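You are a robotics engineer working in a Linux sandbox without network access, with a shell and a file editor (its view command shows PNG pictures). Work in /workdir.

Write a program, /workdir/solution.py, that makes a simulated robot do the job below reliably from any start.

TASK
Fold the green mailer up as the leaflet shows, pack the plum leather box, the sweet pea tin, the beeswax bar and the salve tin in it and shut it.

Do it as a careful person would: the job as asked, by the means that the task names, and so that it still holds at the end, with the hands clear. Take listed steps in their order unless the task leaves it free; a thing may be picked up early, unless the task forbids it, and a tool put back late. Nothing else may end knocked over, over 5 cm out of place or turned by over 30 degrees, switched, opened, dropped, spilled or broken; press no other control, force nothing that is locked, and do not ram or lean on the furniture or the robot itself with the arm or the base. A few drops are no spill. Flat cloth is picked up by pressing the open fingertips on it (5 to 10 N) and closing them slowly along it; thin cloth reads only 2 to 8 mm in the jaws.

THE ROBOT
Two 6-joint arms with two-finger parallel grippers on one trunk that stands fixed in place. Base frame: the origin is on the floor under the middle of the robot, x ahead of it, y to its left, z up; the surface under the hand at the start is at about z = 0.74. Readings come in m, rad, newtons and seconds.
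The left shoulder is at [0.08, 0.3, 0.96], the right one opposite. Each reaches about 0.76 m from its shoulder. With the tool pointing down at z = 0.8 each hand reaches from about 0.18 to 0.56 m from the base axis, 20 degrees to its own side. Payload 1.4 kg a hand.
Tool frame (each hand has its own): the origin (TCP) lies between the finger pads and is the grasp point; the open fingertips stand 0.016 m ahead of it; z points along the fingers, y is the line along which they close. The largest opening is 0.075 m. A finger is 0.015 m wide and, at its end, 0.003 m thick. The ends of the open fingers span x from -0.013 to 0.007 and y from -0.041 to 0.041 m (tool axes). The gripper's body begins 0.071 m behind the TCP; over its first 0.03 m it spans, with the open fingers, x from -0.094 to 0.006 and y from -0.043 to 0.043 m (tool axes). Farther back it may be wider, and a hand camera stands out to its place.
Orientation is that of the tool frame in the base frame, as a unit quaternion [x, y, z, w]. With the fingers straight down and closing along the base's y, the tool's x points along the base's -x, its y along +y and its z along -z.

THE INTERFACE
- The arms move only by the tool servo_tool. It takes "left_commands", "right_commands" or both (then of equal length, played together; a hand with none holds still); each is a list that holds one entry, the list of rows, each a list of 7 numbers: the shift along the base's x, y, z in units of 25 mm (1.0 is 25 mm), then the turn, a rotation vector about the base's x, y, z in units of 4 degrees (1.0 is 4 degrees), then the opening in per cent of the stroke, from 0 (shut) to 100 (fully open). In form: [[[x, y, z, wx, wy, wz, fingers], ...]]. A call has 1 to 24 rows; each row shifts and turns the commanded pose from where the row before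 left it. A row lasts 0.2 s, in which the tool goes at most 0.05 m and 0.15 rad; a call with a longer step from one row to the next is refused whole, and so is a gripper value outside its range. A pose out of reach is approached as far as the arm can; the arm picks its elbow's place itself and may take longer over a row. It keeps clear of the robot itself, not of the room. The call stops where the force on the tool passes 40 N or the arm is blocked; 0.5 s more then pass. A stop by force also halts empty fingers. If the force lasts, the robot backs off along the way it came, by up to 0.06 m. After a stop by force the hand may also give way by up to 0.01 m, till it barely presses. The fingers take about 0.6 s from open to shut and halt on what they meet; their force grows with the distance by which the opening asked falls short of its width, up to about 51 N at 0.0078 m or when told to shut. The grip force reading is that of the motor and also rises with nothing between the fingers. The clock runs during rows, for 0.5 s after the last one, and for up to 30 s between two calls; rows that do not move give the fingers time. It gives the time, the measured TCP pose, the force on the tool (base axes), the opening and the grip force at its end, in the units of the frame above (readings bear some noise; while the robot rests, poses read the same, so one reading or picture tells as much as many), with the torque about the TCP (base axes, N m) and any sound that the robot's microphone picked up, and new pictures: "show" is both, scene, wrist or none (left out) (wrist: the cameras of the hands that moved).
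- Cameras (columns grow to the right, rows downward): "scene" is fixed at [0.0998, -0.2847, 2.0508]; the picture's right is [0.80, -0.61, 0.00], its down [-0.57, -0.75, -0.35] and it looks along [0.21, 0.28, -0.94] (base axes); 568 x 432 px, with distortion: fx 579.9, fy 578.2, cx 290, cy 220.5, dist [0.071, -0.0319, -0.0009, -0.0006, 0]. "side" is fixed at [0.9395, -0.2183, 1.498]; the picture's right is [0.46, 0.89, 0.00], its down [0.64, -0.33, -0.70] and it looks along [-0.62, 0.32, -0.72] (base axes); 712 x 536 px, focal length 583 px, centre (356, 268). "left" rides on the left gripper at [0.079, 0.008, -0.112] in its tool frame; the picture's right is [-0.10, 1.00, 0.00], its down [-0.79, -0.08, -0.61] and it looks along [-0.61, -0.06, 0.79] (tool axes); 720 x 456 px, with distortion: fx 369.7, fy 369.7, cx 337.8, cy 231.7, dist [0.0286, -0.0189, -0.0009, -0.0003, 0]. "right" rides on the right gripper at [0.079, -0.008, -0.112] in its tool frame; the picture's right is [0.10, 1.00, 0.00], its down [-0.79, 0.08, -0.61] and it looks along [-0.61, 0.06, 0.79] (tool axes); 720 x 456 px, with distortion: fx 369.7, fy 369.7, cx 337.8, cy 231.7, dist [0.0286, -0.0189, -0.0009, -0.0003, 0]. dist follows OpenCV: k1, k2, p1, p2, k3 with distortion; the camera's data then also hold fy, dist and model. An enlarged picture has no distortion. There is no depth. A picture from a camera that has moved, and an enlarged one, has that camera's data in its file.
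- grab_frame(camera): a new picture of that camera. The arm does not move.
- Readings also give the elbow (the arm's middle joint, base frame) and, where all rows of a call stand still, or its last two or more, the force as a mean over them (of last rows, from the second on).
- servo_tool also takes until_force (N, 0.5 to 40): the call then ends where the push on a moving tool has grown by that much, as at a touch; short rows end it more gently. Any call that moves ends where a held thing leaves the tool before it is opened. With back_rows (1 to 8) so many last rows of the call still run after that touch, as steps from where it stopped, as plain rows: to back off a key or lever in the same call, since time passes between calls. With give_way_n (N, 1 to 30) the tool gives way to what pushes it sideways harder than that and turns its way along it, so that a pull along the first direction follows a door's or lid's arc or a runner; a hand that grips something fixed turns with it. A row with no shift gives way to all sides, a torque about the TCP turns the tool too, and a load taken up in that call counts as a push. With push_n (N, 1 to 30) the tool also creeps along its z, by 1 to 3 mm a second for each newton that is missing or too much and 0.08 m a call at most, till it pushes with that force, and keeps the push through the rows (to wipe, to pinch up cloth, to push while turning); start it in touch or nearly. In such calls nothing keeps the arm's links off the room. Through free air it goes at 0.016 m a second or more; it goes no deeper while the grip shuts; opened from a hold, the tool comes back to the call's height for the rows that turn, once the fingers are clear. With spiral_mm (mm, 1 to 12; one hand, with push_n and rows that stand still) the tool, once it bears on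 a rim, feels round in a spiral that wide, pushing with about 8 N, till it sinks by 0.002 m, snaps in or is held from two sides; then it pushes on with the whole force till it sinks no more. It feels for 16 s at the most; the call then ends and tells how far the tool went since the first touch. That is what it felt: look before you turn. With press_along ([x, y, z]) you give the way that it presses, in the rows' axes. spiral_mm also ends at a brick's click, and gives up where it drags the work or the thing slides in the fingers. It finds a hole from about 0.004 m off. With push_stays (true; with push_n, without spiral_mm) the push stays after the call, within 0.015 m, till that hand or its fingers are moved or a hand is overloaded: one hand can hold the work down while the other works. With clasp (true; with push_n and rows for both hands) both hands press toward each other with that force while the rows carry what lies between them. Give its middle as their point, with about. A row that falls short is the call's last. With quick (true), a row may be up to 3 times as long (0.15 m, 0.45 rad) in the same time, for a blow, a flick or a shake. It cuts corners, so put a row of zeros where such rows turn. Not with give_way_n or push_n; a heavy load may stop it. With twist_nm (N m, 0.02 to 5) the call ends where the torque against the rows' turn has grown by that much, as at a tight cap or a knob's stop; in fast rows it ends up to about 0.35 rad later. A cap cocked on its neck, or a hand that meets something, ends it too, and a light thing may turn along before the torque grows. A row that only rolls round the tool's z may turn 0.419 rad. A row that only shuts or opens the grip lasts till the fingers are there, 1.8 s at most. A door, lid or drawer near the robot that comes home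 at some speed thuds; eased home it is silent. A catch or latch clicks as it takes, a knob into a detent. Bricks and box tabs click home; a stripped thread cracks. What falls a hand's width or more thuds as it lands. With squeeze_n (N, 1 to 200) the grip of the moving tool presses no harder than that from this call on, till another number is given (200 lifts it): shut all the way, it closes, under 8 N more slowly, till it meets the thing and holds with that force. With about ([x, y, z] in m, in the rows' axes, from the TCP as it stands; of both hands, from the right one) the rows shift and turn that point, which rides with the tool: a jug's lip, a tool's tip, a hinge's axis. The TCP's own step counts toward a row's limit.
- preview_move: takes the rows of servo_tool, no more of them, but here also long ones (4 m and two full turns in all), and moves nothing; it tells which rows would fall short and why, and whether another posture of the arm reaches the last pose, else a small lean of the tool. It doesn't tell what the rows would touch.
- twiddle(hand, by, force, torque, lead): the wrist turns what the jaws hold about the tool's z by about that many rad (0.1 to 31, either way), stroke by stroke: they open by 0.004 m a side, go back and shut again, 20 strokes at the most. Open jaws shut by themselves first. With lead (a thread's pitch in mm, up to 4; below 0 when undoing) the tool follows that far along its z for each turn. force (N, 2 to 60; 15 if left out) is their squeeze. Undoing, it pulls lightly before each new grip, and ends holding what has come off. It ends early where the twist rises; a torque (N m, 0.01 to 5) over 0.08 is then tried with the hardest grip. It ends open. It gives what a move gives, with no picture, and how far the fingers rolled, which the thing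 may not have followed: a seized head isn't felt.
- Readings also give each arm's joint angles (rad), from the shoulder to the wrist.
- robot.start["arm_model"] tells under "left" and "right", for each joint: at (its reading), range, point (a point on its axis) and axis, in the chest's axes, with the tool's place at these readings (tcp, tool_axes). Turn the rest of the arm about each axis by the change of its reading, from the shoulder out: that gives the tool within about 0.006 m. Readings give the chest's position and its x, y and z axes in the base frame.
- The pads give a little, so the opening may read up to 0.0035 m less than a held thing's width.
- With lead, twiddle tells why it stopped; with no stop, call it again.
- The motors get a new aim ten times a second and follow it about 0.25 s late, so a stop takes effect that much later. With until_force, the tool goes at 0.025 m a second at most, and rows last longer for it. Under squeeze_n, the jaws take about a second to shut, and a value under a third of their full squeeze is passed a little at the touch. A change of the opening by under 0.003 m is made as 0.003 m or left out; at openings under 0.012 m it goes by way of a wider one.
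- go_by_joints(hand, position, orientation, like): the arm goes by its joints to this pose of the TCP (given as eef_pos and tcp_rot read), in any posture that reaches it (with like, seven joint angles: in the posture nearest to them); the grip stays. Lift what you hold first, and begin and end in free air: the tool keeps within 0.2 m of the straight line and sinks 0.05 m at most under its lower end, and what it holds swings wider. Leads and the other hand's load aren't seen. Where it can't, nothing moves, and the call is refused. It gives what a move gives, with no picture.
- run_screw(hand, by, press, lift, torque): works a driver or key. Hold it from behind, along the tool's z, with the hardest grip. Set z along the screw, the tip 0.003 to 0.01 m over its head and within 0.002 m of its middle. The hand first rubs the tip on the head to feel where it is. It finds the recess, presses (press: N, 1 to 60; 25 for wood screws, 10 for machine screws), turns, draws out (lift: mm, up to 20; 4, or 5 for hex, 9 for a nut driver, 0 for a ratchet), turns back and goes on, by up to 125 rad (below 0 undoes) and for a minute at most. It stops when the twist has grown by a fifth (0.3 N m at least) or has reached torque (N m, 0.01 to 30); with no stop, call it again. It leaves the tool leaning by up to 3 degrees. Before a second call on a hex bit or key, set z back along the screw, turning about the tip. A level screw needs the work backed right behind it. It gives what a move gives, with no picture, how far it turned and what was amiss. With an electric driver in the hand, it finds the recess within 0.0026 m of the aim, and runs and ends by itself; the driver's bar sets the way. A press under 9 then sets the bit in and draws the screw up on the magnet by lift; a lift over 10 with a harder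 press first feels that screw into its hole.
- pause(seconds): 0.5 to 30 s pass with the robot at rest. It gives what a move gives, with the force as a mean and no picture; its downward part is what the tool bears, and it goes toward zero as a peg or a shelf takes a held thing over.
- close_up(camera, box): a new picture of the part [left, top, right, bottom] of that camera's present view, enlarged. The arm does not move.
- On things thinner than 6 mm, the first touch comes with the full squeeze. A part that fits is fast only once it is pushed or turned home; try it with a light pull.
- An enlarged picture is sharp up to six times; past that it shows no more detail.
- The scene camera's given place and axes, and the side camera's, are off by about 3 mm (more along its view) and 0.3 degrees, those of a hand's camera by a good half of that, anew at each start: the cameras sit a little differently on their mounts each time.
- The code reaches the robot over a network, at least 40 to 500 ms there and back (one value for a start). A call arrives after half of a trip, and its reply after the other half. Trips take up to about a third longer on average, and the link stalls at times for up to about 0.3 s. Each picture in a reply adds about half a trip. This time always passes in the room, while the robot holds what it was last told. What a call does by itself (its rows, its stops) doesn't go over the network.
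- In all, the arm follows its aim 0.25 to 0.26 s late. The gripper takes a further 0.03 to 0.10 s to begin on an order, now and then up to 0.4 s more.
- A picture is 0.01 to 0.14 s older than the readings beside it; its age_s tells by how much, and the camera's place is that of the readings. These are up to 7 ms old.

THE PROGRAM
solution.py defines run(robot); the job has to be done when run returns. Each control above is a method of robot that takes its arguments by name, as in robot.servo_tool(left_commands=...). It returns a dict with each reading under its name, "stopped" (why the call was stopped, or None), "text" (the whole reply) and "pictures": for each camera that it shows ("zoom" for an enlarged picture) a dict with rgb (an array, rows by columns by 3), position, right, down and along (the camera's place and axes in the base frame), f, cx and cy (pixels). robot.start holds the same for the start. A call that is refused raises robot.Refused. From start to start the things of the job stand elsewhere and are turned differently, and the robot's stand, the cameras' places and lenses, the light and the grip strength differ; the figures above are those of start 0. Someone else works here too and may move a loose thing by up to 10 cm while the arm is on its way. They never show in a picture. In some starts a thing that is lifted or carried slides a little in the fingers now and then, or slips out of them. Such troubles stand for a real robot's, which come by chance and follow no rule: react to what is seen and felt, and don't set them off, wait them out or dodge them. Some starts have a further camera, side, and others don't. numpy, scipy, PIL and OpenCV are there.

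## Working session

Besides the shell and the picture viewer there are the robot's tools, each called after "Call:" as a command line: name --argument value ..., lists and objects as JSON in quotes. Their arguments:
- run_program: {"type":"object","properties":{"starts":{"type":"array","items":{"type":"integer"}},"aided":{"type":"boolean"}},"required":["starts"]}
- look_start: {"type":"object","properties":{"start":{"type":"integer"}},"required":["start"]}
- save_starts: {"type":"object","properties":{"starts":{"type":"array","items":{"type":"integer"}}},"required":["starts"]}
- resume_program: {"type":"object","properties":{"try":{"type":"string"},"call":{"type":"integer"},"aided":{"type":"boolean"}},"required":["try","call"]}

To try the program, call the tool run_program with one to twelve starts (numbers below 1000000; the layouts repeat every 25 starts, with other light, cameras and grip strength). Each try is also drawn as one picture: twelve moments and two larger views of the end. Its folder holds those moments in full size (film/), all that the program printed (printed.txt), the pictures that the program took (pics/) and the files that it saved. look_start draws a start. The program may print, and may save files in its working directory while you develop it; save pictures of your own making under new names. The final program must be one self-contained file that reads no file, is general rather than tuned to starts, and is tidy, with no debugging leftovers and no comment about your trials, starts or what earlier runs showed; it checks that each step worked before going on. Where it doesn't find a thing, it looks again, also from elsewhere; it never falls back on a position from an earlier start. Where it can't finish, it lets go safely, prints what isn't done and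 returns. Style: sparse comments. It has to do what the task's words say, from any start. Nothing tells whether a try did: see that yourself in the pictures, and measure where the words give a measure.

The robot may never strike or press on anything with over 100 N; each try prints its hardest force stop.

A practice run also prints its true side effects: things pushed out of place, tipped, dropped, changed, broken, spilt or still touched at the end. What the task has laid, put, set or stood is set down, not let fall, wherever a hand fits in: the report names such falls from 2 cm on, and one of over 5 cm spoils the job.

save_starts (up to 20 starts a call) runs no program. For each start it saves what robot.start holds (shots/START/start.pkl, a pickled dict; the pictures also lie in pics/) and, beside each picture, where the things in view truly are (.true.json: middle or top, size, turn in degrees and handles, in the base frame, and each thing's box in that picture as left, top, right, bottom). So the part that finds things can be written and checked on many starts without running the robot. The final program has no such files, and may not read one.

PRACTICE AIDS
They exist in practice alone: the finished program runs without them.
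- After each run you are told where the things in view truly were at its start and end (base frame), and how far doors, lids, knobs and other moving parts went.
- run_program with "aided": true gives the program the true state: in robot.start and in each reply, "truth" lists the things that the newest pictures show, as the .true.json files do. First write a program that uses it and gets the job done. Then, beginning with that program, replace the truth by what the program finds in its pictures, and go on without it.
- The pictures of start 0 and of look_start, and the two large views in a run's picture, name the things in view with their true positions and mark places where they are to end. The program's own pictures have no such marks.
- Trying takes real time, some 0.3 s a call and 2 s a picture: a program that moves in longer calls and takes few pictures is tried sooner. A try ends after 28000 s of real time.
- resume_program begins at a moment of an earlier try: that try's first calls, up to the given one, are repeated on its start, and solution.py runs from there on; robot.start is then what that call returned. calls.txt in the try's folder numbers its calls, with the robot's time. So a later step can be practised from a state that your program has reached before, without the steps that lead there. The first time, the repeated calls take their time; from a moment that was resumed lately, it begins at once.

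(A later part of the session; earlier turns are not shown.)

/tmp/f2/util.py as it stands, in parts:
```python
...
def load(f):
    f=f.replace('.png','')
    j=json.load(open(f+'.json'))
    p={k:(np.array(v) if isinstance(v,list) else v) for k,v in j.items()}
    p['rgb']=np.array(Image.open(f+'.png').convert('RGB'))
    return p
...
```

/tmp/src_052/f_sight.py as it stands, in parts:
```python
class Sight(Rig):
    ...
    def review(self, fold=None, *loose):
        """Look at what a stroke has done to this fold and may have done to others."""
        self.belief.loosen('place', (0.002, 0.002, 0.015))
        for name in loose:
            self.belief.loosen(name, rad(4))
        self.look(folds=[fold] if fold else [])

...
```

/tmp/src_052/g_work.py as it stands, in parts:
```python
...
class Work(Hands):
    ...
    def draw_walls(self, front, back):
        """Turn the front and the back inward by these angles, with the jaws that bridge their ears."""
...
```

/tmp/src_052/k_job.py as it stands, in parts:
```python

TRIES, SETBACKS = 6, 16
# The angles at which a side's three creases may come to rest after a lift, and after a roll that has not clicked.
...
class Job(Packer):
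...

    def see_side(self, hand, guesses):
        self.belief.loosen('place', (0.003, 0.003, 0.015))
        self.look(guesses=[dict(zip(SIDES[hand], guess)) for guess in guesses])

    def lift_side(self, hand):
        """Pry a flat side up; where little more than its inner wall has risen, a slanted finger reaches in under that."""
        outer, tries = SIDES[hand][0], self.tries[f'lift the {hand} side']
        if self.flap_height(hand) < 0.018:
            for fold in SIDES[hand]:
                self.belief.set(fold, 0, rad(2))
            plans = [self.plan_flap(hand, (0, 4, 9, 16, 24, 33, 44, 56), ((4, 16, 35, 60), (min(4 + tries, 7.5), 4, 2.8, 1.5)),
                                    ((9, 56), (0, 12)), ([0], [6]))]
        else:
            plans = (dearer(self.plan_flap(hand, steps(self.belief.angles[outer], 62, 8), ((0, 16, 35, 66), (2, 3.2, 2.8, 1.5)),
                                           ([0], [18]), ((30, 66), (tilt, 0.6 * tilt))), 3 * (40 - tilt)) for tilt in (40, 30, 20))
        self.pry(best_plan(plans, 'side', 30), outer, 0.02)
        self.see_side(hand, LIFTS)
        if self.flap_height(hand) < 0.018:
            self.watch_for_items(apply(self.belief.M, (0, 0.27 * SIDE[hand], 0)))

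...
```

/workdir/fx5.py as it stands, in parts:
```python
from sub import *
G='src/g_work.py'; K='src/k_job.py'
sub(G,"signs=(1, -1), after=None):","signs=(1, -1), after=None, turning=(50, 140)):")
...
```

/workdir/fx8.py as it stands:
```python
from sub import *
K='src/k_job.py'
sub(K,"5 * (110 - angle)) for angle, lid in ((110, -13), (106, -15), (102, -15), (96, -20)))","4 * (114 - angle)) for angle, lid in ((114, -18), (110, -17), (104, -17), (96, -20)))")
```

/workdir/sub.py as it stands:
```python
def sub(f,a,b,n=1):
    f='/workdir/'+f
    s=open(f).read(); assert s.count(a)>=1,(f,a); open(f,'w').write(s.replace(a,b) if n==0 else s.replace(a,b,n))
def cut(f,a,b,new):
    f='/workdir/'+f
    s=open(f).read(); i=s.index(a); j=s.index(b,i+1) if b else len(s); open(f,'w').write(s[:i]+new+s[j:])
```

```bash
cd /workdir; python3 - <<'E'
import pickle,glob
for s in list(range(25)):
    d=pickle.load(open(f'shots/{s}/start.pkl','rb'))
    print(s,[round(v,2) for v in d['left_eef_pos']],[round(v,2) for v in d['right_eef_pos']], list(d['pictures']))
E
cat rl.py; cat src/x_base.py
```

```text
0 [0.34, 0.31, 0.97] [0.27, -0.01, 0.95] ['scene', 'right', 'left', 'side']
1 [0.25, 0.1, 1.02] [0.36, -0.16, 0.95] ['scene', 'right', 'left', 'side']
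2 [0.3, 0.15, 1.0] [0.32, -0.08, 0.95] ['scene', 'right', 'left', 'side']
3 [0.33, 0.21, 0.95] [0.27, -0.05, 0.95] ['scene', 'right', 'left', 'side']
4 [0.32, 0.08, 0.95] [0.3, -0.14, 1.0] ['scene', 'right', 'left', 'side']
5 [0.32, 0.1, 0.98] [0.37, -0.21, 0.95] ['scene', 'right', 'left', 'side']
6 [0.3, 0.55, 0.95] [0.27, -0.06, 0.98] ['scene', 'right', 'left', 'side']
7 [0.26, 0.1, 1.01] [0.26, -0.48, 0.99] ['scene', 'right', 'left', 'side']
8 [0.27, 0.04, 0.95] [0.32, -0.23, 0.95] ['scene', 'right', 'left', 'side']
9 [0.36, 0.17, 0.95] [0.31, -0.13, 0.95] ['scene', 'right', 'left', 'side']
10 [0.27, 0.04, 0.95] [0.3, -0.25, 0.95] ['scene', 'right', 'left', 'side']
11 [0.29, 0.17, 1.02] [0.27, -0.04, 0.97] ['scene', 'right', 'left', 'side']
12 [0.27, 0.06, 0.99] [0.32, -0.23, 0.95] ['scene', 'right', 'left', 'side']
13 [0.27, 0.03, 0.95] [0.33, -0.32, 0.95] ['scene', 'right', 'left', 'side']
14 [0.33, 0.22, 0.99] [0.27, -0.05, 0.95] ['scene', 'right', 'left', 'side']
15 [0.25, 0.1, 1.02] [0.32, -0.09, 0.95] ['scene', 'right', 'left', 'side']
16 [0.3, 0.14, 0.99] [0.32, -0.1, 0.95] ['scene', 'right', 'left', 'side']
17 [0.28, 0.57, 0.95] [0.29, -0.42, 0.95] ['scene', 'right', 'left', 'side']
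18 [0.3, 0.14, 0.98] [0.36, -0.17, 0.95] ['scene', 'right', 'left', 'side']
19 [0.27, 0.06, 0.95] [0.35, -0.18, 0.95] ['scene', 'right', 'left', 'side']
20 [0.31, 0.12, 0.95] [0.31, -0.12, 0.95] ['scene', 'right', 'left', 'side']
21 [0.31, 0.13, 0.95] [0.29, -0.17, 1.01] ['scene', 'right', 'left', 'side']
22 [0.31, 0.13, 0.95] [0.33, -0.21, 0.95] ['scene', 'right', 'left', 'side']
23 [0.28, 0.18, 1.01] [0.32, -0.1, 0.95] ['scene', 'right', 'left', 'side']
24 [0.29, 0.17, 0.99] [0.36, -0.16, 0.95] ['scene', 'right', 'left', 'side']
from dry import *
def picture_files(run):
    P=[p for p in sorted(glob.glob(f'runs/{run}/pics/*.png'),key=lambda p:int(p.split('/')[-1].split('_')[0])) if '/000_' not in p]
    C=[int(l.split()[0]) for l in open(f'runs/{run}/calls.txt') if l[0].isdigit() and l.split()[-1] in('close_up','grab_frame')][-len(P):]
    return dict(zip(C,P))
def at_call(run,k,n):
    w=ck(f'{run}/ck_{k:02d}.pkl')
    for d in pickle.load(open(f'runs/{run}/data.pkl','rb')):
        if d['n']<=n: a=w.arms[d['h']]; a.q=d['q']; a.way=d['way']; a.push=d['push']; a.gap=d['rows'][-1][6]*.00075
    return w
def views_of(w,run,calls):
    F=picture_files(run); V=[]
    for n in calls:
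        p=load(F[n]); c=F[n].split('_')[-1][:-4]
        V.append(w.view(c if c in HANDS else min(w.fixed,key=lambda k:np.linalg.norm(w.fixed[k].mount[:3,3]-p['position'])),p))
    return V
def angs(w): return ' '.join(f'{SHORT(k)}:{v:.0f}' for k,v in w.belief.angles.items() if abs(v)>1.5)


import pickle, os, time, traceback
np.set_printoptions(suppress=True, precision=3, linewidth=200)
LOG = open('log.txt', 'w')
def log(*a):
    print(*a, file=LOG, flush=True)
SHORT = lambda k: k.replace('left ', 'L').replace('right ', 'R').replace(' wall', '').replace('wall ', '').replace('lid wing', 'wing').replace('front ear', 'fe').replace('back ear', 'be').replace('lid tuck', 'tuck').replace(' flap', '')
LONG = {SHORT(n): n for n in FOLDS}
ITEM_NAMES = ('plum leather box', 'sweet pea tin', 'beeswax bar', 'salve tin')
def tool(down, across):
    z = unit(down); x = unit(np.asarray(across, float) - z * (z @ across))
    return np.c_[x, np.cross(z, x), z]
class _P(pickle.Pickler):
    def persistent_id(s, o):
        if isinstance(o, type) and globals().get(o.__name__) is o: return o.__name__
class _U(pickle.Unpickler):
    def persistent_load(s, n): return globals()[n]
class X(Job):
    cheat = False; fresh = (); limit = 1100
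    def __init__(s, robot):
        s.n = 0; s.fing = {}; s.ang = {}; s.data = []; s.t = 0; s.trueM = None; s.true = {}; s.seen = set()
        super().__init__(robot)
        s.note(robot.start); log('wall clock', time.strftime('%X'))
    def note(s, r):
        for t in r.get('truth') or []:
            s.true[t['name']] = t
            if 'now' in t and t['name'].startswith('green'): s.ang[SHORT(t['name'][13:])] = t['now']; s.seen.add(SHORT(t['name'][13:]))
            if t['name'] == 'green mailer': s.trueM = pose(rot(EZ, rad(t['yaw'] + 90)), t['centre'][:2] + [.74]); s.tilt = t['tilt']; s.truez = t['centre'][2]
    def true_things(s):
        for n in ITEM_NAMES:
            if n in s.true: t = s.true[n]; s.things[n] = pose(rot(EZ, rad(t['yaw'])), t['centre']), np.array(t['size']) / 2
    def show_truth(s, tag, belief=True):
        if s.trueM is None:
            log('  ', tag, s.n, f'{s.t:.0f}s', s.belief['place'], ' '.join(f'{SHORT(k)}:{v:.0f}' for k, v in s.belief.angles.items() if abs(v) > .6)); return
        b = s.belief.angles
        log('  ', tag, s.n, f'{s.t:.0f}s', 'dM', (apply(inv(s.M), s.trueM[:3, 3])[:2] * 1000).round(1).tolist(), round(deg(rotvec(s.trueM[:3, :3] @ s.M[:3, :3].T))[2], 1), f'tilt{s.tilt}' if s.tilt else '',
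            ' '.join(f"{k}:{v:.0f}{'' if k in s.seen else '?'}" + (f'({b[LONG[k]]:.0f})' if k in LONG and abs(b[LONG[k]] - v) > 1.5 else '') for k, v in sorted(s.ang.items()) if abs(v) > .6 or k in LONG and abs(b[LONG[k]]) > 1.5))
        s.fresh, s.seen = s.seen, set()
    def adopt(s):
        s.belief.set('place', (*s.trueM[:2, 3], heading(s.trueM)), [1e-3, 1e-3, .01])
        for k, v in s.ang.items():
            if k in LONG and (k in s.fresh or not s.cheat): s.belief.set(LONG[k], rad(v), .01)
    def look(s, *a, **k):
        views, count = super().look(*a, **k)
        s.show_truth('LOOK ' + str(count.astype(int).tolist()))
        return views, count
    def item_error(s, name, T):
        t = s.true.get(name)
        if not t: return (T[:2, 3] * 1000).round().tolist()
        return ((T[:3, 3] - t['centre']) * 1000).round().astype(int).tolist() + [round((deg(heading(T)) - t['yaw'] + 90) % 180 - 90)]
    def announce(s, what):
        s.k = getattr(s, 'k', 0) + 1
        log('STEP', s.k, what, s.tries[what], 'place', s.belief['place'] * (1, 1, 57.3), s.holding, s.grip)
        s.tries[what] -= 1; s.checkpoint(f'{s.k:02d}'); s.tries[what] += 1
        if s.t > s.limit: raise SystemExit
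    def trouble(s, failure):
        log('TROUBLE', repr(failure), traceback.format_exc()[-500:] if not isinstance(failure, Failure) else '')
    def recover(s, failure):
        try: super().recover(failure)
        except Exception as e: log('TROUBLE in recover', traceback.format_exc()[-500:]); raise
    def report(s):
        if s.trueM is None: return
        s.zoom('side' if 'side' in s.fixed else 'scene', s.outline()); s.show_truth('MID')
        for h, a in s.arms.items():
            if np.abs(a.aim.push).max() > .5 and a.aim.push[2] > -10:
                d = solve_joints(h, a.sent) - a.q
                fr = FRICTION + FRICTION_RISE * np.abs(loads(h, a.q, a.push)); tau = STIFFNESS * (d - a.way * fr); J = np.array([give(h, a.q, e) * STIFFNESS for e in np.eye(3)]); w = 1 / (STIFFNESS * fr)
                F = np.linalg.lstsq(J.T * w[:, None], tau * w, rcond=None)[0]
                log('      force', h, (F @ s.M[:3, :3]).round(1), 'ff', (a.aim.push @ s.M[:3, :3]).round(1))
    M = property(lambda s: s.belief.M)
    def checkpoint(s, name):
        d = dict(s.__dict__); d.pop('robot'); d['data'] = []
        _P(open(f'ck_{name}.pkl', 'wb')).dump(d); log('CHECKPOINT', name, s.n, f't={s.t}', time.strftime('%X'), f'cpu {time.process_time():.0f}')
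    @classmethod
    def restore(c, robot, f):
        s = c.__new__(c); s.__dict__.update(_U(open('/workdir/runs/' + f, 'rb')).load()); s.robot = robot; s.n0 = s.n
        for k, v in dict(cargo={}, clicks=0, home=s.M, bounds=mm(280, 280, 440)).items(): s.__dict__.setdefault(k, v)
        s.belief.__dict__.setdefault('locked', set())
        return s
    def rewind(s, run, n):
        s.n = n; s.note(s.robot.start)
        for h, a in s.arms.items():
            a.read(s.robot.start)
            D = [d for d in pickle.load(open(f'/workdir/runs/{run}/data.pkl', 'rb')) if d['h'] == h and d['n'] <= n]
            if D:
                d = D[-1]; a.restart(d['rows'][-1][6] * STROKE / 100); a.way, a.push = d['way'], d['push']; a.path = a.links
                a.aim = Aim(a.T, a.aim.gap, a.push); a.sent = joint_frames(h, d['cmd'])[0]
    def call(s, control, **k):
        before = {h: a.q.copy() for h, a in s.arms.items()}
        s.n += 1
        r = super().call(control, **k); s.t = r.get('time', s.t); s.note(r)
        if control == 'servo_tool':
            extra = [l[:150] for l in r['text'].split('\n') if not l.startswith(('time', 'left_', 'right_', 'chest', 'left joints', 'right joints', 'truth', 'stopped')) and l]
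            log(s.n, f'{s.t:.0f}s', *[f"{h[0]} {s.tip(h).round().astype(int).tolist()} e{((a.T[:3,3]-a.aim.T[:3,3])@s.M[:3,:3]*1000).round(0).astype(int).tolist()} F{a.force.round().astype(int).tolist()} g{a.gap*1000:.0f}" for h, a in s.arms.items() if h + '_commands' in k], (r['stopped'] or '')[:90], extra or '')
            for h, a in s.arms.items():
                if h + '_commands' in k:
                    s.data.append(dict(n=s.n, h=h, q=a.q, before=before[h], cmd=solve_joints(h, a.sent), wanted=a.wanted, way=a.way, push=a.aim.push, rows=k[h + '_commands'][0], F=a.force))
            pickle.dump(s.data, open('data.pkl', 'wb'))
        return r
    def tip(s, h):
        return (apply(inv(s.M) @ s.arms[h].T, (0, s.fing.get(h, 0) * s.arms[h].gap / 2, .016)) * 1000).round(1)
    def at(s, p, R, f=0, gap=.075, push=(0, 0, 0)):
        a = Aim(s.M @ pose(R, np.array(p) / 1000 - R @ np.array([0, f * gap / 2, .016])), gap, s.M[:3, :3] @ push); a.f = f
        return a
    def go(s, left=None, right=None, settle=False, **k):
        P = {h: v if isinstance(v, list) else [v] for h, v in (('left', left), ('right', right)) if v is not None}
        for h, v in P.items():
            for a in v:
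                s.fing[h] = getattr(a, 'f', 0)
                if joint_room(solve_joints(h, a.T)) < .02: log('   TIGHT', h, solve_joints(h, a.T))
        r = s.move(P, **k)
        if settle: s.settle(P)
        return r
def guard(f):
    def run(robot):
        try: f(robot)
        except (Exception, SystemExit):
            log(traceback.format_exc()[-900:])
        log('END', time.strftime('%X'), f'cpu {time.process_time():.0f}')
    return run
```

```bash
cd /workdir; sed -n 135,250p src/c_space.py; cat dry.py | head -90
```

```text
        reach = np.tile(radii + MARGINS + extra, len(live))
        lack = 1000 * np.maximum(reach - self.room(apply(self.belief.trunk, X.reshape(-1, 3)), reach), 0).reshape(X.shape[:2])
        cost[live] += 0.7 * lack.max(1, initial=0) ** 2 + 0.15 * (lack ** 2).sum(1)
        if hand in self.cargo and len(live):
            X = self.cargo[hand] @ T[live, :3, :3].transpose(0, 2, 1) + T[live, None, :3, 3]
            room = self.room(X.reshape(-1, 3), 0.014 + extra).reshape(X.shape[:2]).min(1)
            cost[live] += (1000 * np.maximum(0.014 + extra - room, 0)) ** 2
        return cost


def orientations():
    k = np.arange(190) + 0.5
    tilt, bearing = np.arccos(1 - 1.1 * k / len(k)), k * np.pi * (3 - 5 ** 0.5)
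    leans = Rot.from_rotvec(np.c_[np.cos(bearing), np.sin(bearing), 0 * k] * tilt[:, None]).as_matrix()
    return np.array([lean @ rot(EZ, roll) @ DOWN for lean in leans for roll in rad(np.arange(0, 360, 15))])


ORIENTATIONS = orientations()
JITTER = Rot.from_rotvec(np.r_[[[0, 0, 0]], np.random.default_rng(0).normal(0, rad(4), (120, 3))]).as_matrix()


class Station:
    """A moment of a stroke: place(R) gives the tool poses for orientations R, and what each costs."""

    def __init__(self, space, gap=0.0, push=(0, 0, 0), place=None):
        self.place, self.space, self.gap, self.push = place, space, gap, push


def steer(hand, stations):
    """Tool poses through the stations that keep the most room and turn little, and the worst cost among them."""
    options, links = [ORIENTATIONS] * len(stations), stations[0].space.belief.links
    for _ in range(3):
        layers, total = [], None
        for station, R in zip(stations, options):
            T, wish = station.place(R)
            T, wish = T[wish < 200], wish[wish < 200]
            cost = station.space.cost(hand, T, station.gap, push=station.push)
            keep = np.flatnonzero(cost < 400)
            if not len(keep):
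                return None, np.inf
            T, cost, own = T[keep], cost[keep], (cost + wish)[keep]
            came = None
            if layers:
                now, last = (np.float32(deg(links(hand, poses))) for poses in (T, layers[-1][0]))
                turn = (now ** 2).sum(1)[:, None] + (last ** 2).sum(1) - 2 * now @ last.T
                through = total.astype(np.float32) + 0.02 * turn + 2 * np.maximum(turn - 26 ** 2, 0)
                came = through.argmin(1)
                own = own + through[np.arange(len(came)), came]
            layers.append((T, cost, came))
            total = own
        k, path, worst = total.argmin(), [], 0
        for T, cost, came in layers[::-1]:
            path.insert(0, T[k])
            worst = max(worst, cost[k])
            k = None if came is None else came[k]
        options = [JITTER @ T[:3, :3] for T in path]
    if np.abs(np.diff(links(hand, np.array(path)), axis=0)).max() > rad(32):
        worst = max(worst, 2 * TIGHT)
    return path, worst


def choose(hand, strokes, stations, wish):
    """The best of several whole strokes (stroke, station, 4, 4), and its worst cost."""
    worst, total = np.zeros(len(strokes)), np.array(wish, float)
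    for k, station in enumerate(stations):
        live = np.flatnonzero(worst < 400)
        cost = station.space.cost(hand, strokes[live, k], station.gap, push=station.push)
        worst[live] = np.maximum(worst[live], cost)
        total[live] += cost / len(stations)
    best = np.argmin(total + worst)
    return best, worst[best]


def joint_line(hand, A, B, belief, step=0.02):
    a, b = np.clip(belief.joints(hand, np.array([A, B])), Q_MIN, Q_MAX)
    shift, turn = distance(A, B)
    n = int(np.ceil(max(shift, 0.22 * turn, 0.2 * np.abs(a - b).max(), step) / step))
    return belief.tool(hand, a + np.arange(1, n + 1)[:, None] / n * (b - a))


def route(hand, A, B, gaps, space, extra, tries):
    """A way between two tool poses that is clear for both openings of the jaws, as a list of poses, or None."""
    random = np.random.default_rng(1)
    cramped = {gap: 10 + 1.3 * space.cost(hand, np.array([A, B]), gap, extra) for gap in gaps}

    def clear(T):
        fade = np.clip(1.3 - np.linalg.norm(T[:, None, :3, 3] - [A[:3, 3], B[:3, 3]], axis=2) / 0.03, 0, 1)
        return all(np.all(space.cost(hand, T, gap, extra) < np.maximum((fade * ends).max(1), 20)) for gap, ends in cramped.items())

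    def leg(C, D):
        line = np.concatenate([[C], joint_line(hand, C, D, space.belief, 0.008)])
        return clear(line[::5]) and not any(space.pierced(hand, line, gap).any() for gap in gaps) and clear(line)

    def exits(T):
        ways = (EZ, -T[:3, 2], unit(EZ / 2 - T[:3, 2]), unit(EZ + SIDE[hand] * EY), SIDE[hand] * EY, unit(EZ - EX))
        places = [shifted(T, length * way) for length in (0.04, 0.08, 0.13) for way in ways]
        return [T] + [C for C in places if clear(C[None]) and leg(T, C)]

    if leg(A, B):
        return list(joint_line(hand, A, B, space.belief))
    starts, ends = exits(A), exits(B)
    ways = [(C, D) for C in starts for D in ends]
    ways.sort(key=lambda way: sum(distance(*pair)[0] for pair in zip((A, *way), (*way, B))))
    ways = ways[1:40]
    for k in range(tries):
        C, D = starts[random.integers(len(starts))], ends[random.integers(len(ends))]
        via = between(C, D, random.uniform(0.2, 0.8))
        spread = 0.03 + 0.0008 * k
        via = pose(rot(random.normal(0, 4 * spread, 3), 1) @ via[:3, :3],
                   via[:3, 3] + spread * (random.normal(0, 1, 3) + EZ + SIDE[hand] * EY / 2))
        if clear(via[None]):
            ways.append((C, via, D))
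    for way in ways:
        if all(leg(C, D) for C, D in zip(way, way[1:])):
            return [T for C, D in zip((A, *way), (*way, B)) if C is not D for T in joint_line(hand, C, D, space.belief)]
    return None
"""kinematic dry run of the job"""
import sys,glob,pickle,json,time,io,os
os.environ['OMP_NUM_THREADS']=os.environ['OPENBLAS_NUM_THREADS']='1'
from util import load,truth,Image
for _f in sorted(glob.glob('/workdir/src/[a-w]_*.py')): exec(compile(open(_f).read(),_f,'exec'))
exec(compile(open('/workdir/src/x_base.py').read().replace("open('log.txt', 'w')","sys.stdout"),'x_base','exec'))
_d=open('/workdir/dev.py').read(); exec(_d[_d.index('def true_M'):])
VERB=[0]
def log(*a):
    if VERB[0]: print(*a)
class Fake:
    class Refused(Exception): pass
    def __init__(s,st): s.start=pickle.load(open(f'/workdir/shots/{st}/start.pkl','rb'))
class Dry(X):
    noise=0; width=.04; hist=()
    def move(s,paths,step=.025,turn=.11,rest=0,**k):
        P={h:spread(s.arms[h].aim,p,step,turn) for h,p in paths.items()}
        s.t+=.2*(np.ceil(max(l for l,_ in P.values()))+rest+1)+.8
        for h,(l,at) in P.items():
            a=s.arms[h]; was=a.aim.gap; a.aim=at(1); a.path=s.belief.joints(h,a.aim.T); a.push=a.aim.push; a.q=a.wanted=a.path-slack(loads(h,a.path,a.push),a.way); a.sent=joint_frames(h,a.q)[0]
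            a.gap=a.aim.gap or (a.gap if was==0 else {SQUEEZE:.06,CARRY:s.width,35:.009,40:.002}.get(k.get('squeeze_n'),0))
            if k.get('squeeze_n')==6: s.clicks+=2; a.gap=.009
    def look(s,cameras=None,folds=(),guesses=()):
        s.t+=.4
        if guesses and 'lid' in guesses[0]: put(s,lid=91,tuck=90)
        elif guesses: put(s,**guesses[1 if s.tries['lift the right side']==1 and 'right outer' in guesses[0] else 2])
        if s.noise and cameras is None: s.belief.x[s.belief.at['place']]+=s.rng.normal(0,s.noise,3)*(1,1,6)
        for name, T in s.packed.items(): s.things[name] = s.belief.M @ T, ITEMS[name].half
        return [],np.array([50.,50.])
    def carry(s,plan,name): s.width=plan.width; super().carry(plan,name)
    def report(s): pass
    def refind(s,*a): pass
    def watch_for_items(s,*a): pass
    def check_contents(s): s.arrange(PARKED); s.checked=True
    def settle(s,*a,**k): pass
    def checkpoint(s,n): pass
    def let_go(s):
        if s.grip in('front','ears') and not s.belief.locked and not s.handing: put(s,front=43)
        super().let_go()
    handing=False
    def hold(s,*a):
        s.handing=True; super().hold(*a); s.handing=False
    def announce(s,what):
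        log('STEP',what,round(s.t),s.belief['place']*(1,1,57.3),f'cpu {time.process_time():.0f}')
        s.hist+=(what,)
        if what==s.until: raise SystemExit
    until=None
    def trouble(s,f):
        s.hist+=('!! '+repr(f),); log(traceback.format_exc()[-600:] if not isinstance(f,Failure) else repr(f))
def mk(st=None,P=None,seed=0,**ang):
    w=Dry(Fake(16 if st is None else st)); M=true_M(st) if P is None else pose(rot(EZ,rad(P[2])),(P[0],P[1],.74))
    w.belief.set('place',(*M[:2,3],heading(M)),.001); w.rng=np.random.default_rng(seed)
    w.home=M[:3,3]; w.edge=w.outline()[:,0].min()-.015
    if st is not None:
        for n,t in truth(st).items():
            if n in ITEM_NAMES: w.things[n]=pose(rot(EZ,rad(t['yaw'])),t['centre']),np.array(t['size'])/2
    w.move({h:[PARKED[h]] for h in HANDS}); put(w,**ang); return w
def put(w,**ang):
    for k,v in ang.items(): w.belief.set(LONG.get(k,k),rad(v),.01)
def ck(f):
    return Dry.restore(None,f)
def pic(w,views=((180,50),(-90,25),(-35,30)),hands=None,state=None,size=.7,text=''):
    H=hands or [(h,a.aim.T,a.aim.gap) for h,a in w.arms.items()]
    return [draw(w.belief.poses(state),H,w.M[:3,3]+.08*EZ,az=az+deg(heading(w.M)),el=el,size=size,boxes=list(w.things.values()),text=text) for az,el in views]
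if __name__=='__main__':
    VERB[0]=int(sys.argv[2]) if len(sys.argv)>2 else 0
    for st in eval(sys.argv[1]):
        w=mk(st); w.noise=float(sys.argv[3]) if len(sys.argv)>3 else 0; c=time.process_time()
        if len(w.things)<4: print(st,'missing',set(ITEMS)-set(w.things)); w.packed={n:pose(p=ITEMS[n].place+.011*EZ) for n in ITEMS if n not in w.things}; w.things.update({n:(pose(p=(2,0,0)),ITEMS[n].half) for n in w.packed})
        so=sys.stdout
        r=w.work()
        print(st,r,f't={w.t:.0f} cpu={time.process_time()-c:.0f}',[h for k,h in enumerate(w.hist) if h.startswith(('!!','move')) or h in w.hist[:k]],flush=True)
```

```bash
cd /workdir; for s in 305 308 323 309 322; do echo == $s; cut -c1-200 runs/052_start$s/log.txt | awk '/STEP .*brace/{p=1} /STEP .*(lift the (left|right) side)/{if(p&&n++>0)exit} p' | grep -E 'STEP|LOOK|MID|bridge' | sed -E 's/dM \[[^]]*\] +-?[0-9.]+//; s/ (L|R)(inner|outer|top|wing):[-0-9?()]+//g; s/ (lid|tuck):[-0-9?()]+//g' ; done
```

```text
== 305
STEP 10 brace the walls 1 place [ 0.398 -0.008  7.165] right front
   bridge left 48 (50, 0.012, -10)
   LOOK [102, 94] 149 251s   Lbe:78 Lfe:87 Rbe:-3? Rfe:1 back:78 front:87
   MID 152 255s   Lbe:77 Lfe:88 Rbe:-3? Rfe:1 back:90(78) front:87
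   LOOK [694, 548] 159 259s   Lbe:77(78) Lfe:88 Rbe:-3? Rfe:1 back:91 front:86
   LOOK [698, 553] 164 263s   Lbe:77 Lfe:88 Rbe:-3? Rfe:1 back:91 front:86
   LOOK [707, 570] 169 265s   Lbe:74 Lfe:87(89) Rbe:-3? Rfe:1 back:84 front:92
   LOOK [714, 571] 174 268s   Lbe:74(75) Lfe:86 Rbe:-3? Rfe:1 back:91 front:86
STEP 11 fold the right front ear 1 place [ 0.398 -0.008  7.203] left ears
   LOOK [124, 117] 177 282s   Lbe:74(75) Lfe:86(88) Rbe:-3? Rfe:1 back:92 front:85
   MID 180 287s   Lbe:74(75) Lfe:86(88) Rbe:-3? Rfe:165(1) back:92 front:85
   LOOK [829, 713] 185 289s   Lbe:73 Lfe:86 Rbe:-3 Rfe:85 back:92? front:85
STEP 12 fold the right back ear 1 place [ 0.399 -0.008  7.157] left ears
   LOOK [90, 88] 187 297s   Lbe:73 Lfe:86 Rbe:-3 Rfe:85? back:92? front:85
   MID 190 302s   Lbe:73 Lfe:86 Rbe:165(-3) Rfe:85 back:92 front:85
   LOOK [819, 692] 195 305s   Lbe:73(76) Lfe:86 Rbe:107 Rfe:67 back:92? front:85?
STEP 13 fold the right front ear 2 place [ 0.399 -0.008  7.125] left ears
   LOOK [134, 124] 197 314s   Lbe:73(76) Lfe:85 Rbe:106 Rfe:67 back:92? front:85
   MID 200 317s   Lbe:73(76) Lfe:85 Rbe:106 Rfe:169(67) back:92 front:85
   LOOK [798, 677] 205 320s   Lbe:73(76) Lfe:85 Rbe:105 Rfe:91 back:92? front:85?
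STEP 14 move the plum leather box aside 1 place [ 0.399 -0.008  7.093] left ears
STEP 15 lift the right side 1 place [ 0.399 -0.008  7.093] left ears
   LOOK [140, 126] 221 351s   Lbe:73(76) Lfe:85 Rbe:105? Rfe:91? back:92 front:85
   MID 226 360s  tilt2 Lbe:73(76) Lfe:85 Rbe:86(106) Rfe:91 back:92 front:85
   LOOK [824, 468] 231 362s  tilt1 Lbe:73(76) Lfe:85 Rbe:86? Rfe:91 back:92 front:85
== 308
STEP 10 brace the walls 1 place [ 0.384 -0.046 -3.07 ] left front
   bridge right 18 (40, 0, 0)
   LOOK [82, 80] 146 249s   Lbe:-4? Lfe:1 Rbe:77 Rfe:89 back:73 front:87
   MID 150 254s   Lbe:-4? Lfe:1 Rbe:75(77) Rfe:89 back:84(73) front:87
   LOOK [775, 654] 157 258s   Lbe:-4? Lfe:1 Rbe:74(79) Rfe:89 back:84 front:86
   LOOK [721, 592] 162 261s   Lbe:-4? Lfe:1 Rbe:73(76) Rfe:89(92) back:90 front:86
STEP 11 fold the left front ear 1 place [ 0.385 -0.046 -3.13 ] right ears
   LOOK [113, 105] 165 277s   Lbe:-4? Lfe:1 Rbe:74(76) Rfe:91 back:92(90) front:85
   MID 168 281s   Lbe:-4? Lfe:165(1) Rbe:74(76) Rfe:91 back:92(90) front:85
   LOOK [759, 620] 173 284s   Lbe:-4 Lfe:86 Rbe:74(77) Rfe:91 back:92? front:85
STEP 12 fold the left back ear 1 place [ 0.384 -0.046 -3.118] right ears
   LOOK [87, 85] 175 293s   Lbe:-4 Lfe:86? Rbe:74(77) Rfe:92 back:92? front:85
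   MID 178 298s   Lbe:166(-4) Lfe:86 Rbe:74(77) Rfe:92 back:92 front:85
   LOOK [756, 615] 183 301s   Lbe:106 Lfe:86 Rbe:74(78) Rfe:92 back:92? front:85?
STEP 13 lift the left side 1 place [ 0.384 -0.046 -2.746] right ears
   LOOK [114, 111] 185 310s   Lbe:106? Lfe:86? Rbe:74(78) Rfe:92 back:92 front:85
   MID 190 319s   Lbe:104(107) Lfe:86 Rbe:74(78) Rfe:92 back:92 front:85
   LOOK [811, 661] 195 321s   Lbe:104? Lfe:86? Rbe:74(78) Rfe:92 back:92 front:85
== 323
STEP 11 brace the walls 1 place [0.385 0.055 0.315] right front
   bridge left 0 (45, 0, 10)
   LOOK [67, 51] 158 279s   Lbe:74 Lfe:88(90) Rbe:-7? Rfe:1 back:79 front:86
   MID 162 283s   Lbe:73 Lfe:88 Rbe:-7? Rfe:1 back:88(79) front:86
   LOOK [664, 490] 169 287s   Lbe:72(75) Lfe:89 Rbe:-7? Rfe:1 back:89 front:86
STEP 12 fold the right front ear 1 place [0.385 0.055 0.303] left ears
   LOOK [134, 127] 172 302s   Lbe:72(75) Lfe:89 Rbe:-7? Rfe:1 back:90 front:85
   MID 175 306s   Lbe:72(75) Lfe:89 Rbe:-7? Rfe:163(1) back:90 front:85
   LOOK [739, 599] 180 309s   Lbe:72(76) Lfe:89 Rbe:-7 Rfe:85 back:90? front:85
STEP 13 fold the right back ear 1 place [0.385 0.055 0.358] left ears
   LOOK [81, 77] 182 318s   Lbe:72(76) Lfe:89 Rbe:-7 Rfe:85? back:90 front:85
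   MID 185 322s   Lbe:72(76) Lfe:89 Rbe:168(-6) Rfe:85 back:90 front:85
   LOOK [650, 509] 190 325s   Lbe:70(74) Lfe:89 Rbe:88(90) Rfe:83(85) back:90? front:85?
STEP 14 take a new hold 1 place [ 0.384  0.055 -0.05 ] left ears
   LOOK [848, 762] 195 328s   Lbe:71 Lfe:88 Rbe:88 Rfe:83 back:90?(79) front:85?(50)
STEP 15 stand the front wall up 2 place [ 0.389  0.054 -1.836] None None
   LOOK [145, 112] 198 339s   Lbe:71? Lfe:88 Rbe:88 Rfe:83 back:79 front:50
   LOOK [739, 665] 206 347s   Lbe:71? Lfe:88 Rbe:88 Rfe:83 back:75 front:87
STEP 16 brace the walls 2 place [ 0.39   0.052 -2.41 ] right front
   bridge left 1 (40, -0.01, 10)
   LOOK [73, 66] 209 355s   Lbe:71 Lfe:88 Rbe:88 Rfe:83 back:75 front:87
   MID 213 360s   Lbe:70 Lfe:88 Rbe:88 Rfe:83 back:90(75) front:87
   LOOK [663, 501] 220 364s   Lbe:70(72) Lfe:88 Rbe:88 Rfe:83 back:90 front:87
STEP 17 lift the right side 1 place [ 0.39   0.052 -2.397] left ears
   LOOK [125, 111] 223 373s   Lbe:70(72) Lfe:88 Rbe:88? Rfe:83? back:91 front:86
   MID 228 381s   Lbe:69(72) Lfe:88 Rbe:88? Rfe:83 back:91 front:86
   LOOK [712, 529] 233 383s   Lbe:69(73) Lfe:88 Rbe:88? Rfe:83? back:91 front:86
== 309
STEP 10 brace the walls 1 place [ 0.384 -0.011  0.892] left front
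   bridge right 11 (45, 0, 0)
   LOOK [79, 68] 148 253s   Lbe:-6? Lfe:1 Rbe:81 Rfe:87 back:78 front:86
   MID 151 256s   Lbe:-6? Lfe:1 Rbe:81 Rfe:87 back:87(78) front:86
   LOOK [657, 538] 158 260s   Lbe:-6? Lfe:1 Rbe:81(84) Rfe:87 back:87 front:85
   LOOK [646, 535] 163 263s   Lbe:-6? Lfe:1 Rbe:79(83) Rfe:87 back:89 front:87
STEP 11 fold the left front ear 1 place [ 0.384 -0.011  0.808] right ears
   LOOK [111, 108] 166 277s   Lbe:-6? Lfe:1 Rbe:79(83) Rfe:87 back:89 front:87
   MID 169 282s   Lbe:-6? Lfe:162(1) Rbe:79(83) Rfe:86 back:89 front:87
   LOOK [738, 642] 174 284s   Lbe:-6 Lfe:84 Rbe:79(82) Rfe:86 back:89? front:87
STEP 12 fold the left back ear 1 place [ 0.384 -0.01   0.804] right ears
   LOOK [75, 70] 176 291s   Lbe:-6 Lfe:84? Rbe:79(82) Rfe:86 back:89? front:87
   MID 179 297s   Lbe:166(-6) Lfe:84 Rbe:79(82) Rfe:86 back:89 front:87
   LOOK [724, 613] 184 299s   Lbe:86 Lfe:78 Rbe:79(82) Rfe:86 back:89? front:87?
STEP 13 lift the left side 1 place [ 0.383 -0.01   0.839] right ears
   LOOK [114, 108] 186 306s   Lbe:86? Lfe:78? Rbe:79(82) Rfe:86 back:89 front:88
   MID 191 315s   Lbe:86? Lfe:86(78) Rbe:78(82) Rfe:86 back:89 front:87
   LOOK [807, 676] 196 317s   Lbe:86? Lfe:86? Rbe:78(81) Rfe:86 back:89 front:87(85)
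STEP 14 fold the left side 1 place [ 0.383 -0.01   0.869] right ears
   LOOK [87, 85] 198 324s   Lbe:86? Lfe:86? Rbe:78(81) Rfe:86 back:89 front:87(85)
   MID 203 333s   Lbe:89(87) Lfe:89(85) Rbe:78(81) Rfe:86 back:89 front:87(85)
   MID 205 335s   Lbe:90(87) Lfe:90(85) Rbe:77(81) Rfe:86 back:89? front:87?(85)
   MID 206 335s   Lbe:90(87) Lfe:90(85) Rbe:77(81) Rfe:86 back:89? front:87?(85)
   MID 208 338s   Lbe:90(87) Lfe:90(85) Rbe:77(81) Rfe:86 back:89 front:87?(85)
   MID 211 341s  tilt1 Lbe:90(87) Lfe:90(85) Rbe:77(81) Rfe:86 back:89 front:87?(85)
   MID 214 345s   Lbe:90(87) Lfe:90(85) Rbe:76(81) Rfe:85 back:89 front:87?(85)
   LOOK [395, 362] 220 349s   Lbe:90(87) Lfe:90(86) Rbe:76 Rfe:85 back:89 front:87?
== 322
STEP 9 brace the walls 1 place [ 0.397 -0.01   3.31 ] left front
   bridge right 0 (45, -0.01, -10)
   LOOK [72, 68] 139 244s   Lbe:-5? Lfe:1 Rbe:80 Rfe:87 back:73 front:84
   MID 143 249s   Lbe:-5? Lfe:1 Rbe:79(81) Rfe:87 back:84(73) front:84
   LOOK [778, 693] 150 253s   Lbe:-5? Lfe:1 Rbe:79(82) Rfe:87 back:84 front:84
   LOOK [788, 670] 155 256s   Lbe:-5? Lfe:1 Rbe:79 Rfe:85 back:89 front:88
STEP 10 fold the left front ear 1 place [ 0.397 -0.009  3.253] right ears
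   LOOK [109, 102] 158 273s   Lbe:-5? Lfe:1 Rbe:79 Rfe:85 back:89 front:88
   MID 161 278s   Lbe:-5? Lfe:166(1) Rbe:79 Rfe:85 back:89 front:88
   LOOK [601, 534] 166 280s   Lbe:-5 Lfe:87 Rbe:79 Rfe:85(83) back:89 front:88?
STEP 11 fold the left back ear 1 place [ 0.397 -0.008  3.328] right ears
   LOOK [78, 69] 168 290s   Lbe:-5 Lfe:87? Rbe:79 Rfe:85(83) back:89 front:88?
   MID 171 295s   Lbe:167(-4) Lfe:87 Rbe:79 Rfe:85(83) back:89 front:88?
   LOOK [648, 570] 176 298s   Lbe:88 Lfe:87 Rbe:79 Rfe:85(81) back:89? front:88?
STEP 12 lift the left side 1 place [ 0.398 -0.009  3.33 ] right ears
   LOOK [113, 108] 178 306s   Lbe:88? Lfe:87? Rbe:79 Rfe:85(81) back:89 front:88?
   MID 185 318s   Lbe:88? Lfe:88(86) Rbe:79 Rfe:85(81) back:89 front:88?
   LOOK [874, 783] 190 320s   Lbe:88? Lfe:88? Rbe:79 Rfe:85(81) back:89 front:88
STEP 13 fold the left side 1 place [ 0.398 -0.009  3.195] right ears
   LOOK [91, 85] 192 332s   Lbe:88? Lfe:88? Rbe:78 Rfe:85(81) back:89 front:88
   MID 196 340s   Lbe:89 Lfe:89(87) Rbe:78 Rfe:85(81) back:89 front:88
   MID 198 342s   Lbe:90 Lfe:90(87) Rbe:78 Rfe:85(81) back:89? front:88?
   MID 199 342s   Lbe:90 Lfe:90(87) Rbe:78 Rfe:85(81) back:89? front:88?
   MID 201 345s   Lbe:90 Lfe:90(87) Rbe:78 Rfe:85(81) back:89 front:88?
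   MID 204 349s  tilt1 Lbe:90 Lfe:90(87) Rbe:78 Rfe:86(81) back:88 front:88?
   MID 207 352s   Lbe:90 Lfe:90(87) Rbe:77(79) Rfe:85(81) back:89 front:88?
   LOOK [607, 559] 213 357s   Lbe:90 Lfe:90(87) Rbe:77 Rfe:85(83) back:89 front:88?
```

```bash
cd /workdir; export OMP_NUM_THREADS=1; python3 - <<'E'
from sub import *
K='src/k_job.py'; G='src/g_work.py'
sub(K,"TRIES, SETBACKS = 6, 16","TRIES, SETBACKS = 6, 22")
sub(K,"((9, 56), (0, 12)), ([0], [6]))]","((9, 56), (0, 12)), ((4, 16, 33, 56), (6, 20, 24, 14)))]")
cut(K,"        for _ in range(3):\n            front, back = itemgetter","    def see_side","""        self.square()

    def askew(self, slack=0.0):
        \"\"\"A side rolls over well between walls that are nearly upright, and catches on the wing if the back leans in.\"\"\"
        front, back = itemgetter('front', 'back')(self.belief.angles)
        return min(front, back) < 86 - 2 * slack or back > 89.6 + slack

    def square(self):
        self.draw_walls(0, 0)
        for gain in (1, 1, 0.7, 0.7):
            if self.askew():
                front, back = itemgetter('front', 'back')(self.belief.angles)
                self.draw_walls(*gain * np.clip((88 - front, 87.7 - back), -4, 6))
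                self.review()

""")
E
grep -n "def cut" -A8 sub.py; sed -n '/def brace/,/def see_side/p' src/k_job.py; sed -n 30,82p src/f_sight.py
```

```text
4:def cut(f,a,b,new):
5-    f='/workdir/'+f
6-    s=open(f).read(); i=s.index(a); j=s.index(b,i+1) if b else len(s); open(f,'w').write(s[:i]+new+s[j:])
    def brace(self, hand):
        self.bridge(best_plan([self.plan_bridge(hand)], 'ears'))
        self.review()
        self.square()

    def askew(self, slack=0.0):
        """A side rolls over well between walls that are nearly upright, and catches on the wing if the back leans in."""
        front, back = itemgetter('front', 'back')(self.belief.angles)
        return min(front, back) < 86 - 2 * slack or back > 89.6 + slack

    def square(self):
        self.draw_walls(0, 0)
        for gain in (1, 1, 0.7, 0.7):
            if self.askew():
                front, back = itemgetter('front', 'back')(self.belief.angles)
                self.draw_walls(*gain * np.clip((88 - front, 87.7 - back), -4, 6))
                self.review()

    def see_side(self, hand, guesses):
        return self.view(camera, self.call('close_up', camera=camera, box=box)['pictures']['zoom'])

    def outline(self):
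        return np.concatenate([apply(T, PANELS[name].spots[::6]) for name, T in self.belief.poses().items()])

    def look(self, cameras=None, folds=(), guesses=()):
        """Refit the mailer to new pictures, after a search over these folds or guesses; returns the pictures and how many edges fit."""
        views = [self.grab(camera) if camera in HANDS else self.zoom(camera, self.outline())
                 for camera in cameras or (*self.fixed, *HANDS)]
        tally = self.belief.decide(views, guesses) if guesses else self.belief.refit(views, folds)
        for name, T in self.packed.items():
            self.things[name] = self.belief.M @ T, ITEMS[name].half
        return views, sum(tally.values())

    def glance(self, hand):
        """Look from one hand, or with all cameras if that doesn't show the mailer as expected."""
        saved = self.belief.x.copy(), self.belief.P.copy()
        if poor(self.look([hand])[1]):
            self.belief.x, self.belief.P = saved
            self.look()

    def review(self, fold=None, *loose):
        """Look at what a stroke has done to this fold and may have done to others."""
        self.belief.loosen('place', (0.002, 0.002, 0.015))
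        for name in loose:
            self.belief.loosen(name, rad(4))
        self.look(folds=[fold] if fold else [])

    def zooms(self, middle, span):
        return (self.zoom(camera, middle + CORNERS * (*np.broadcast_to(span, 2), 0.01)) for camera in self.fixed)

    def sighting(self, name, view, around, span):
        """The likeness and the pose of what looks most like an item, away from the others."""
        taken = [box for other, box in self.things.items() if other != name]
        return max((ITEMS[name].locate(view, around, span, flipped, taken) for flipped in {False, name in self.dropped}), key=lambda found: found[0])

    def record(self, name, T):
        """Note where an item is; it counts as packed if it lies in the box and leaves room for the wings and the tuck."""
        self.things[name] = T, ITEMS[name].half
        self.packed.pop(name, None)
        x, y, _ = apply(inv(self.belief.M) @ T, ITEMS[name].rim).T
        if self.belief.locked and x.min() > -0.062 and x.max() < 0.07 and np.abs(y).max() < 0.097:
            self.packed[name] = inv(self.belief.M) @ T

    def spot(self, name, views, around, span, least):
        """Note an item's place from the first of these views that shows it."""
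        for view in views:
            score, T = self.sighting(name, view, around, span)
            log('   spot', name, view.camera, round(float(score), 2), self.item_error(name, T))
            if score > least:
                self.record(name, T)
                return True
        return False
```

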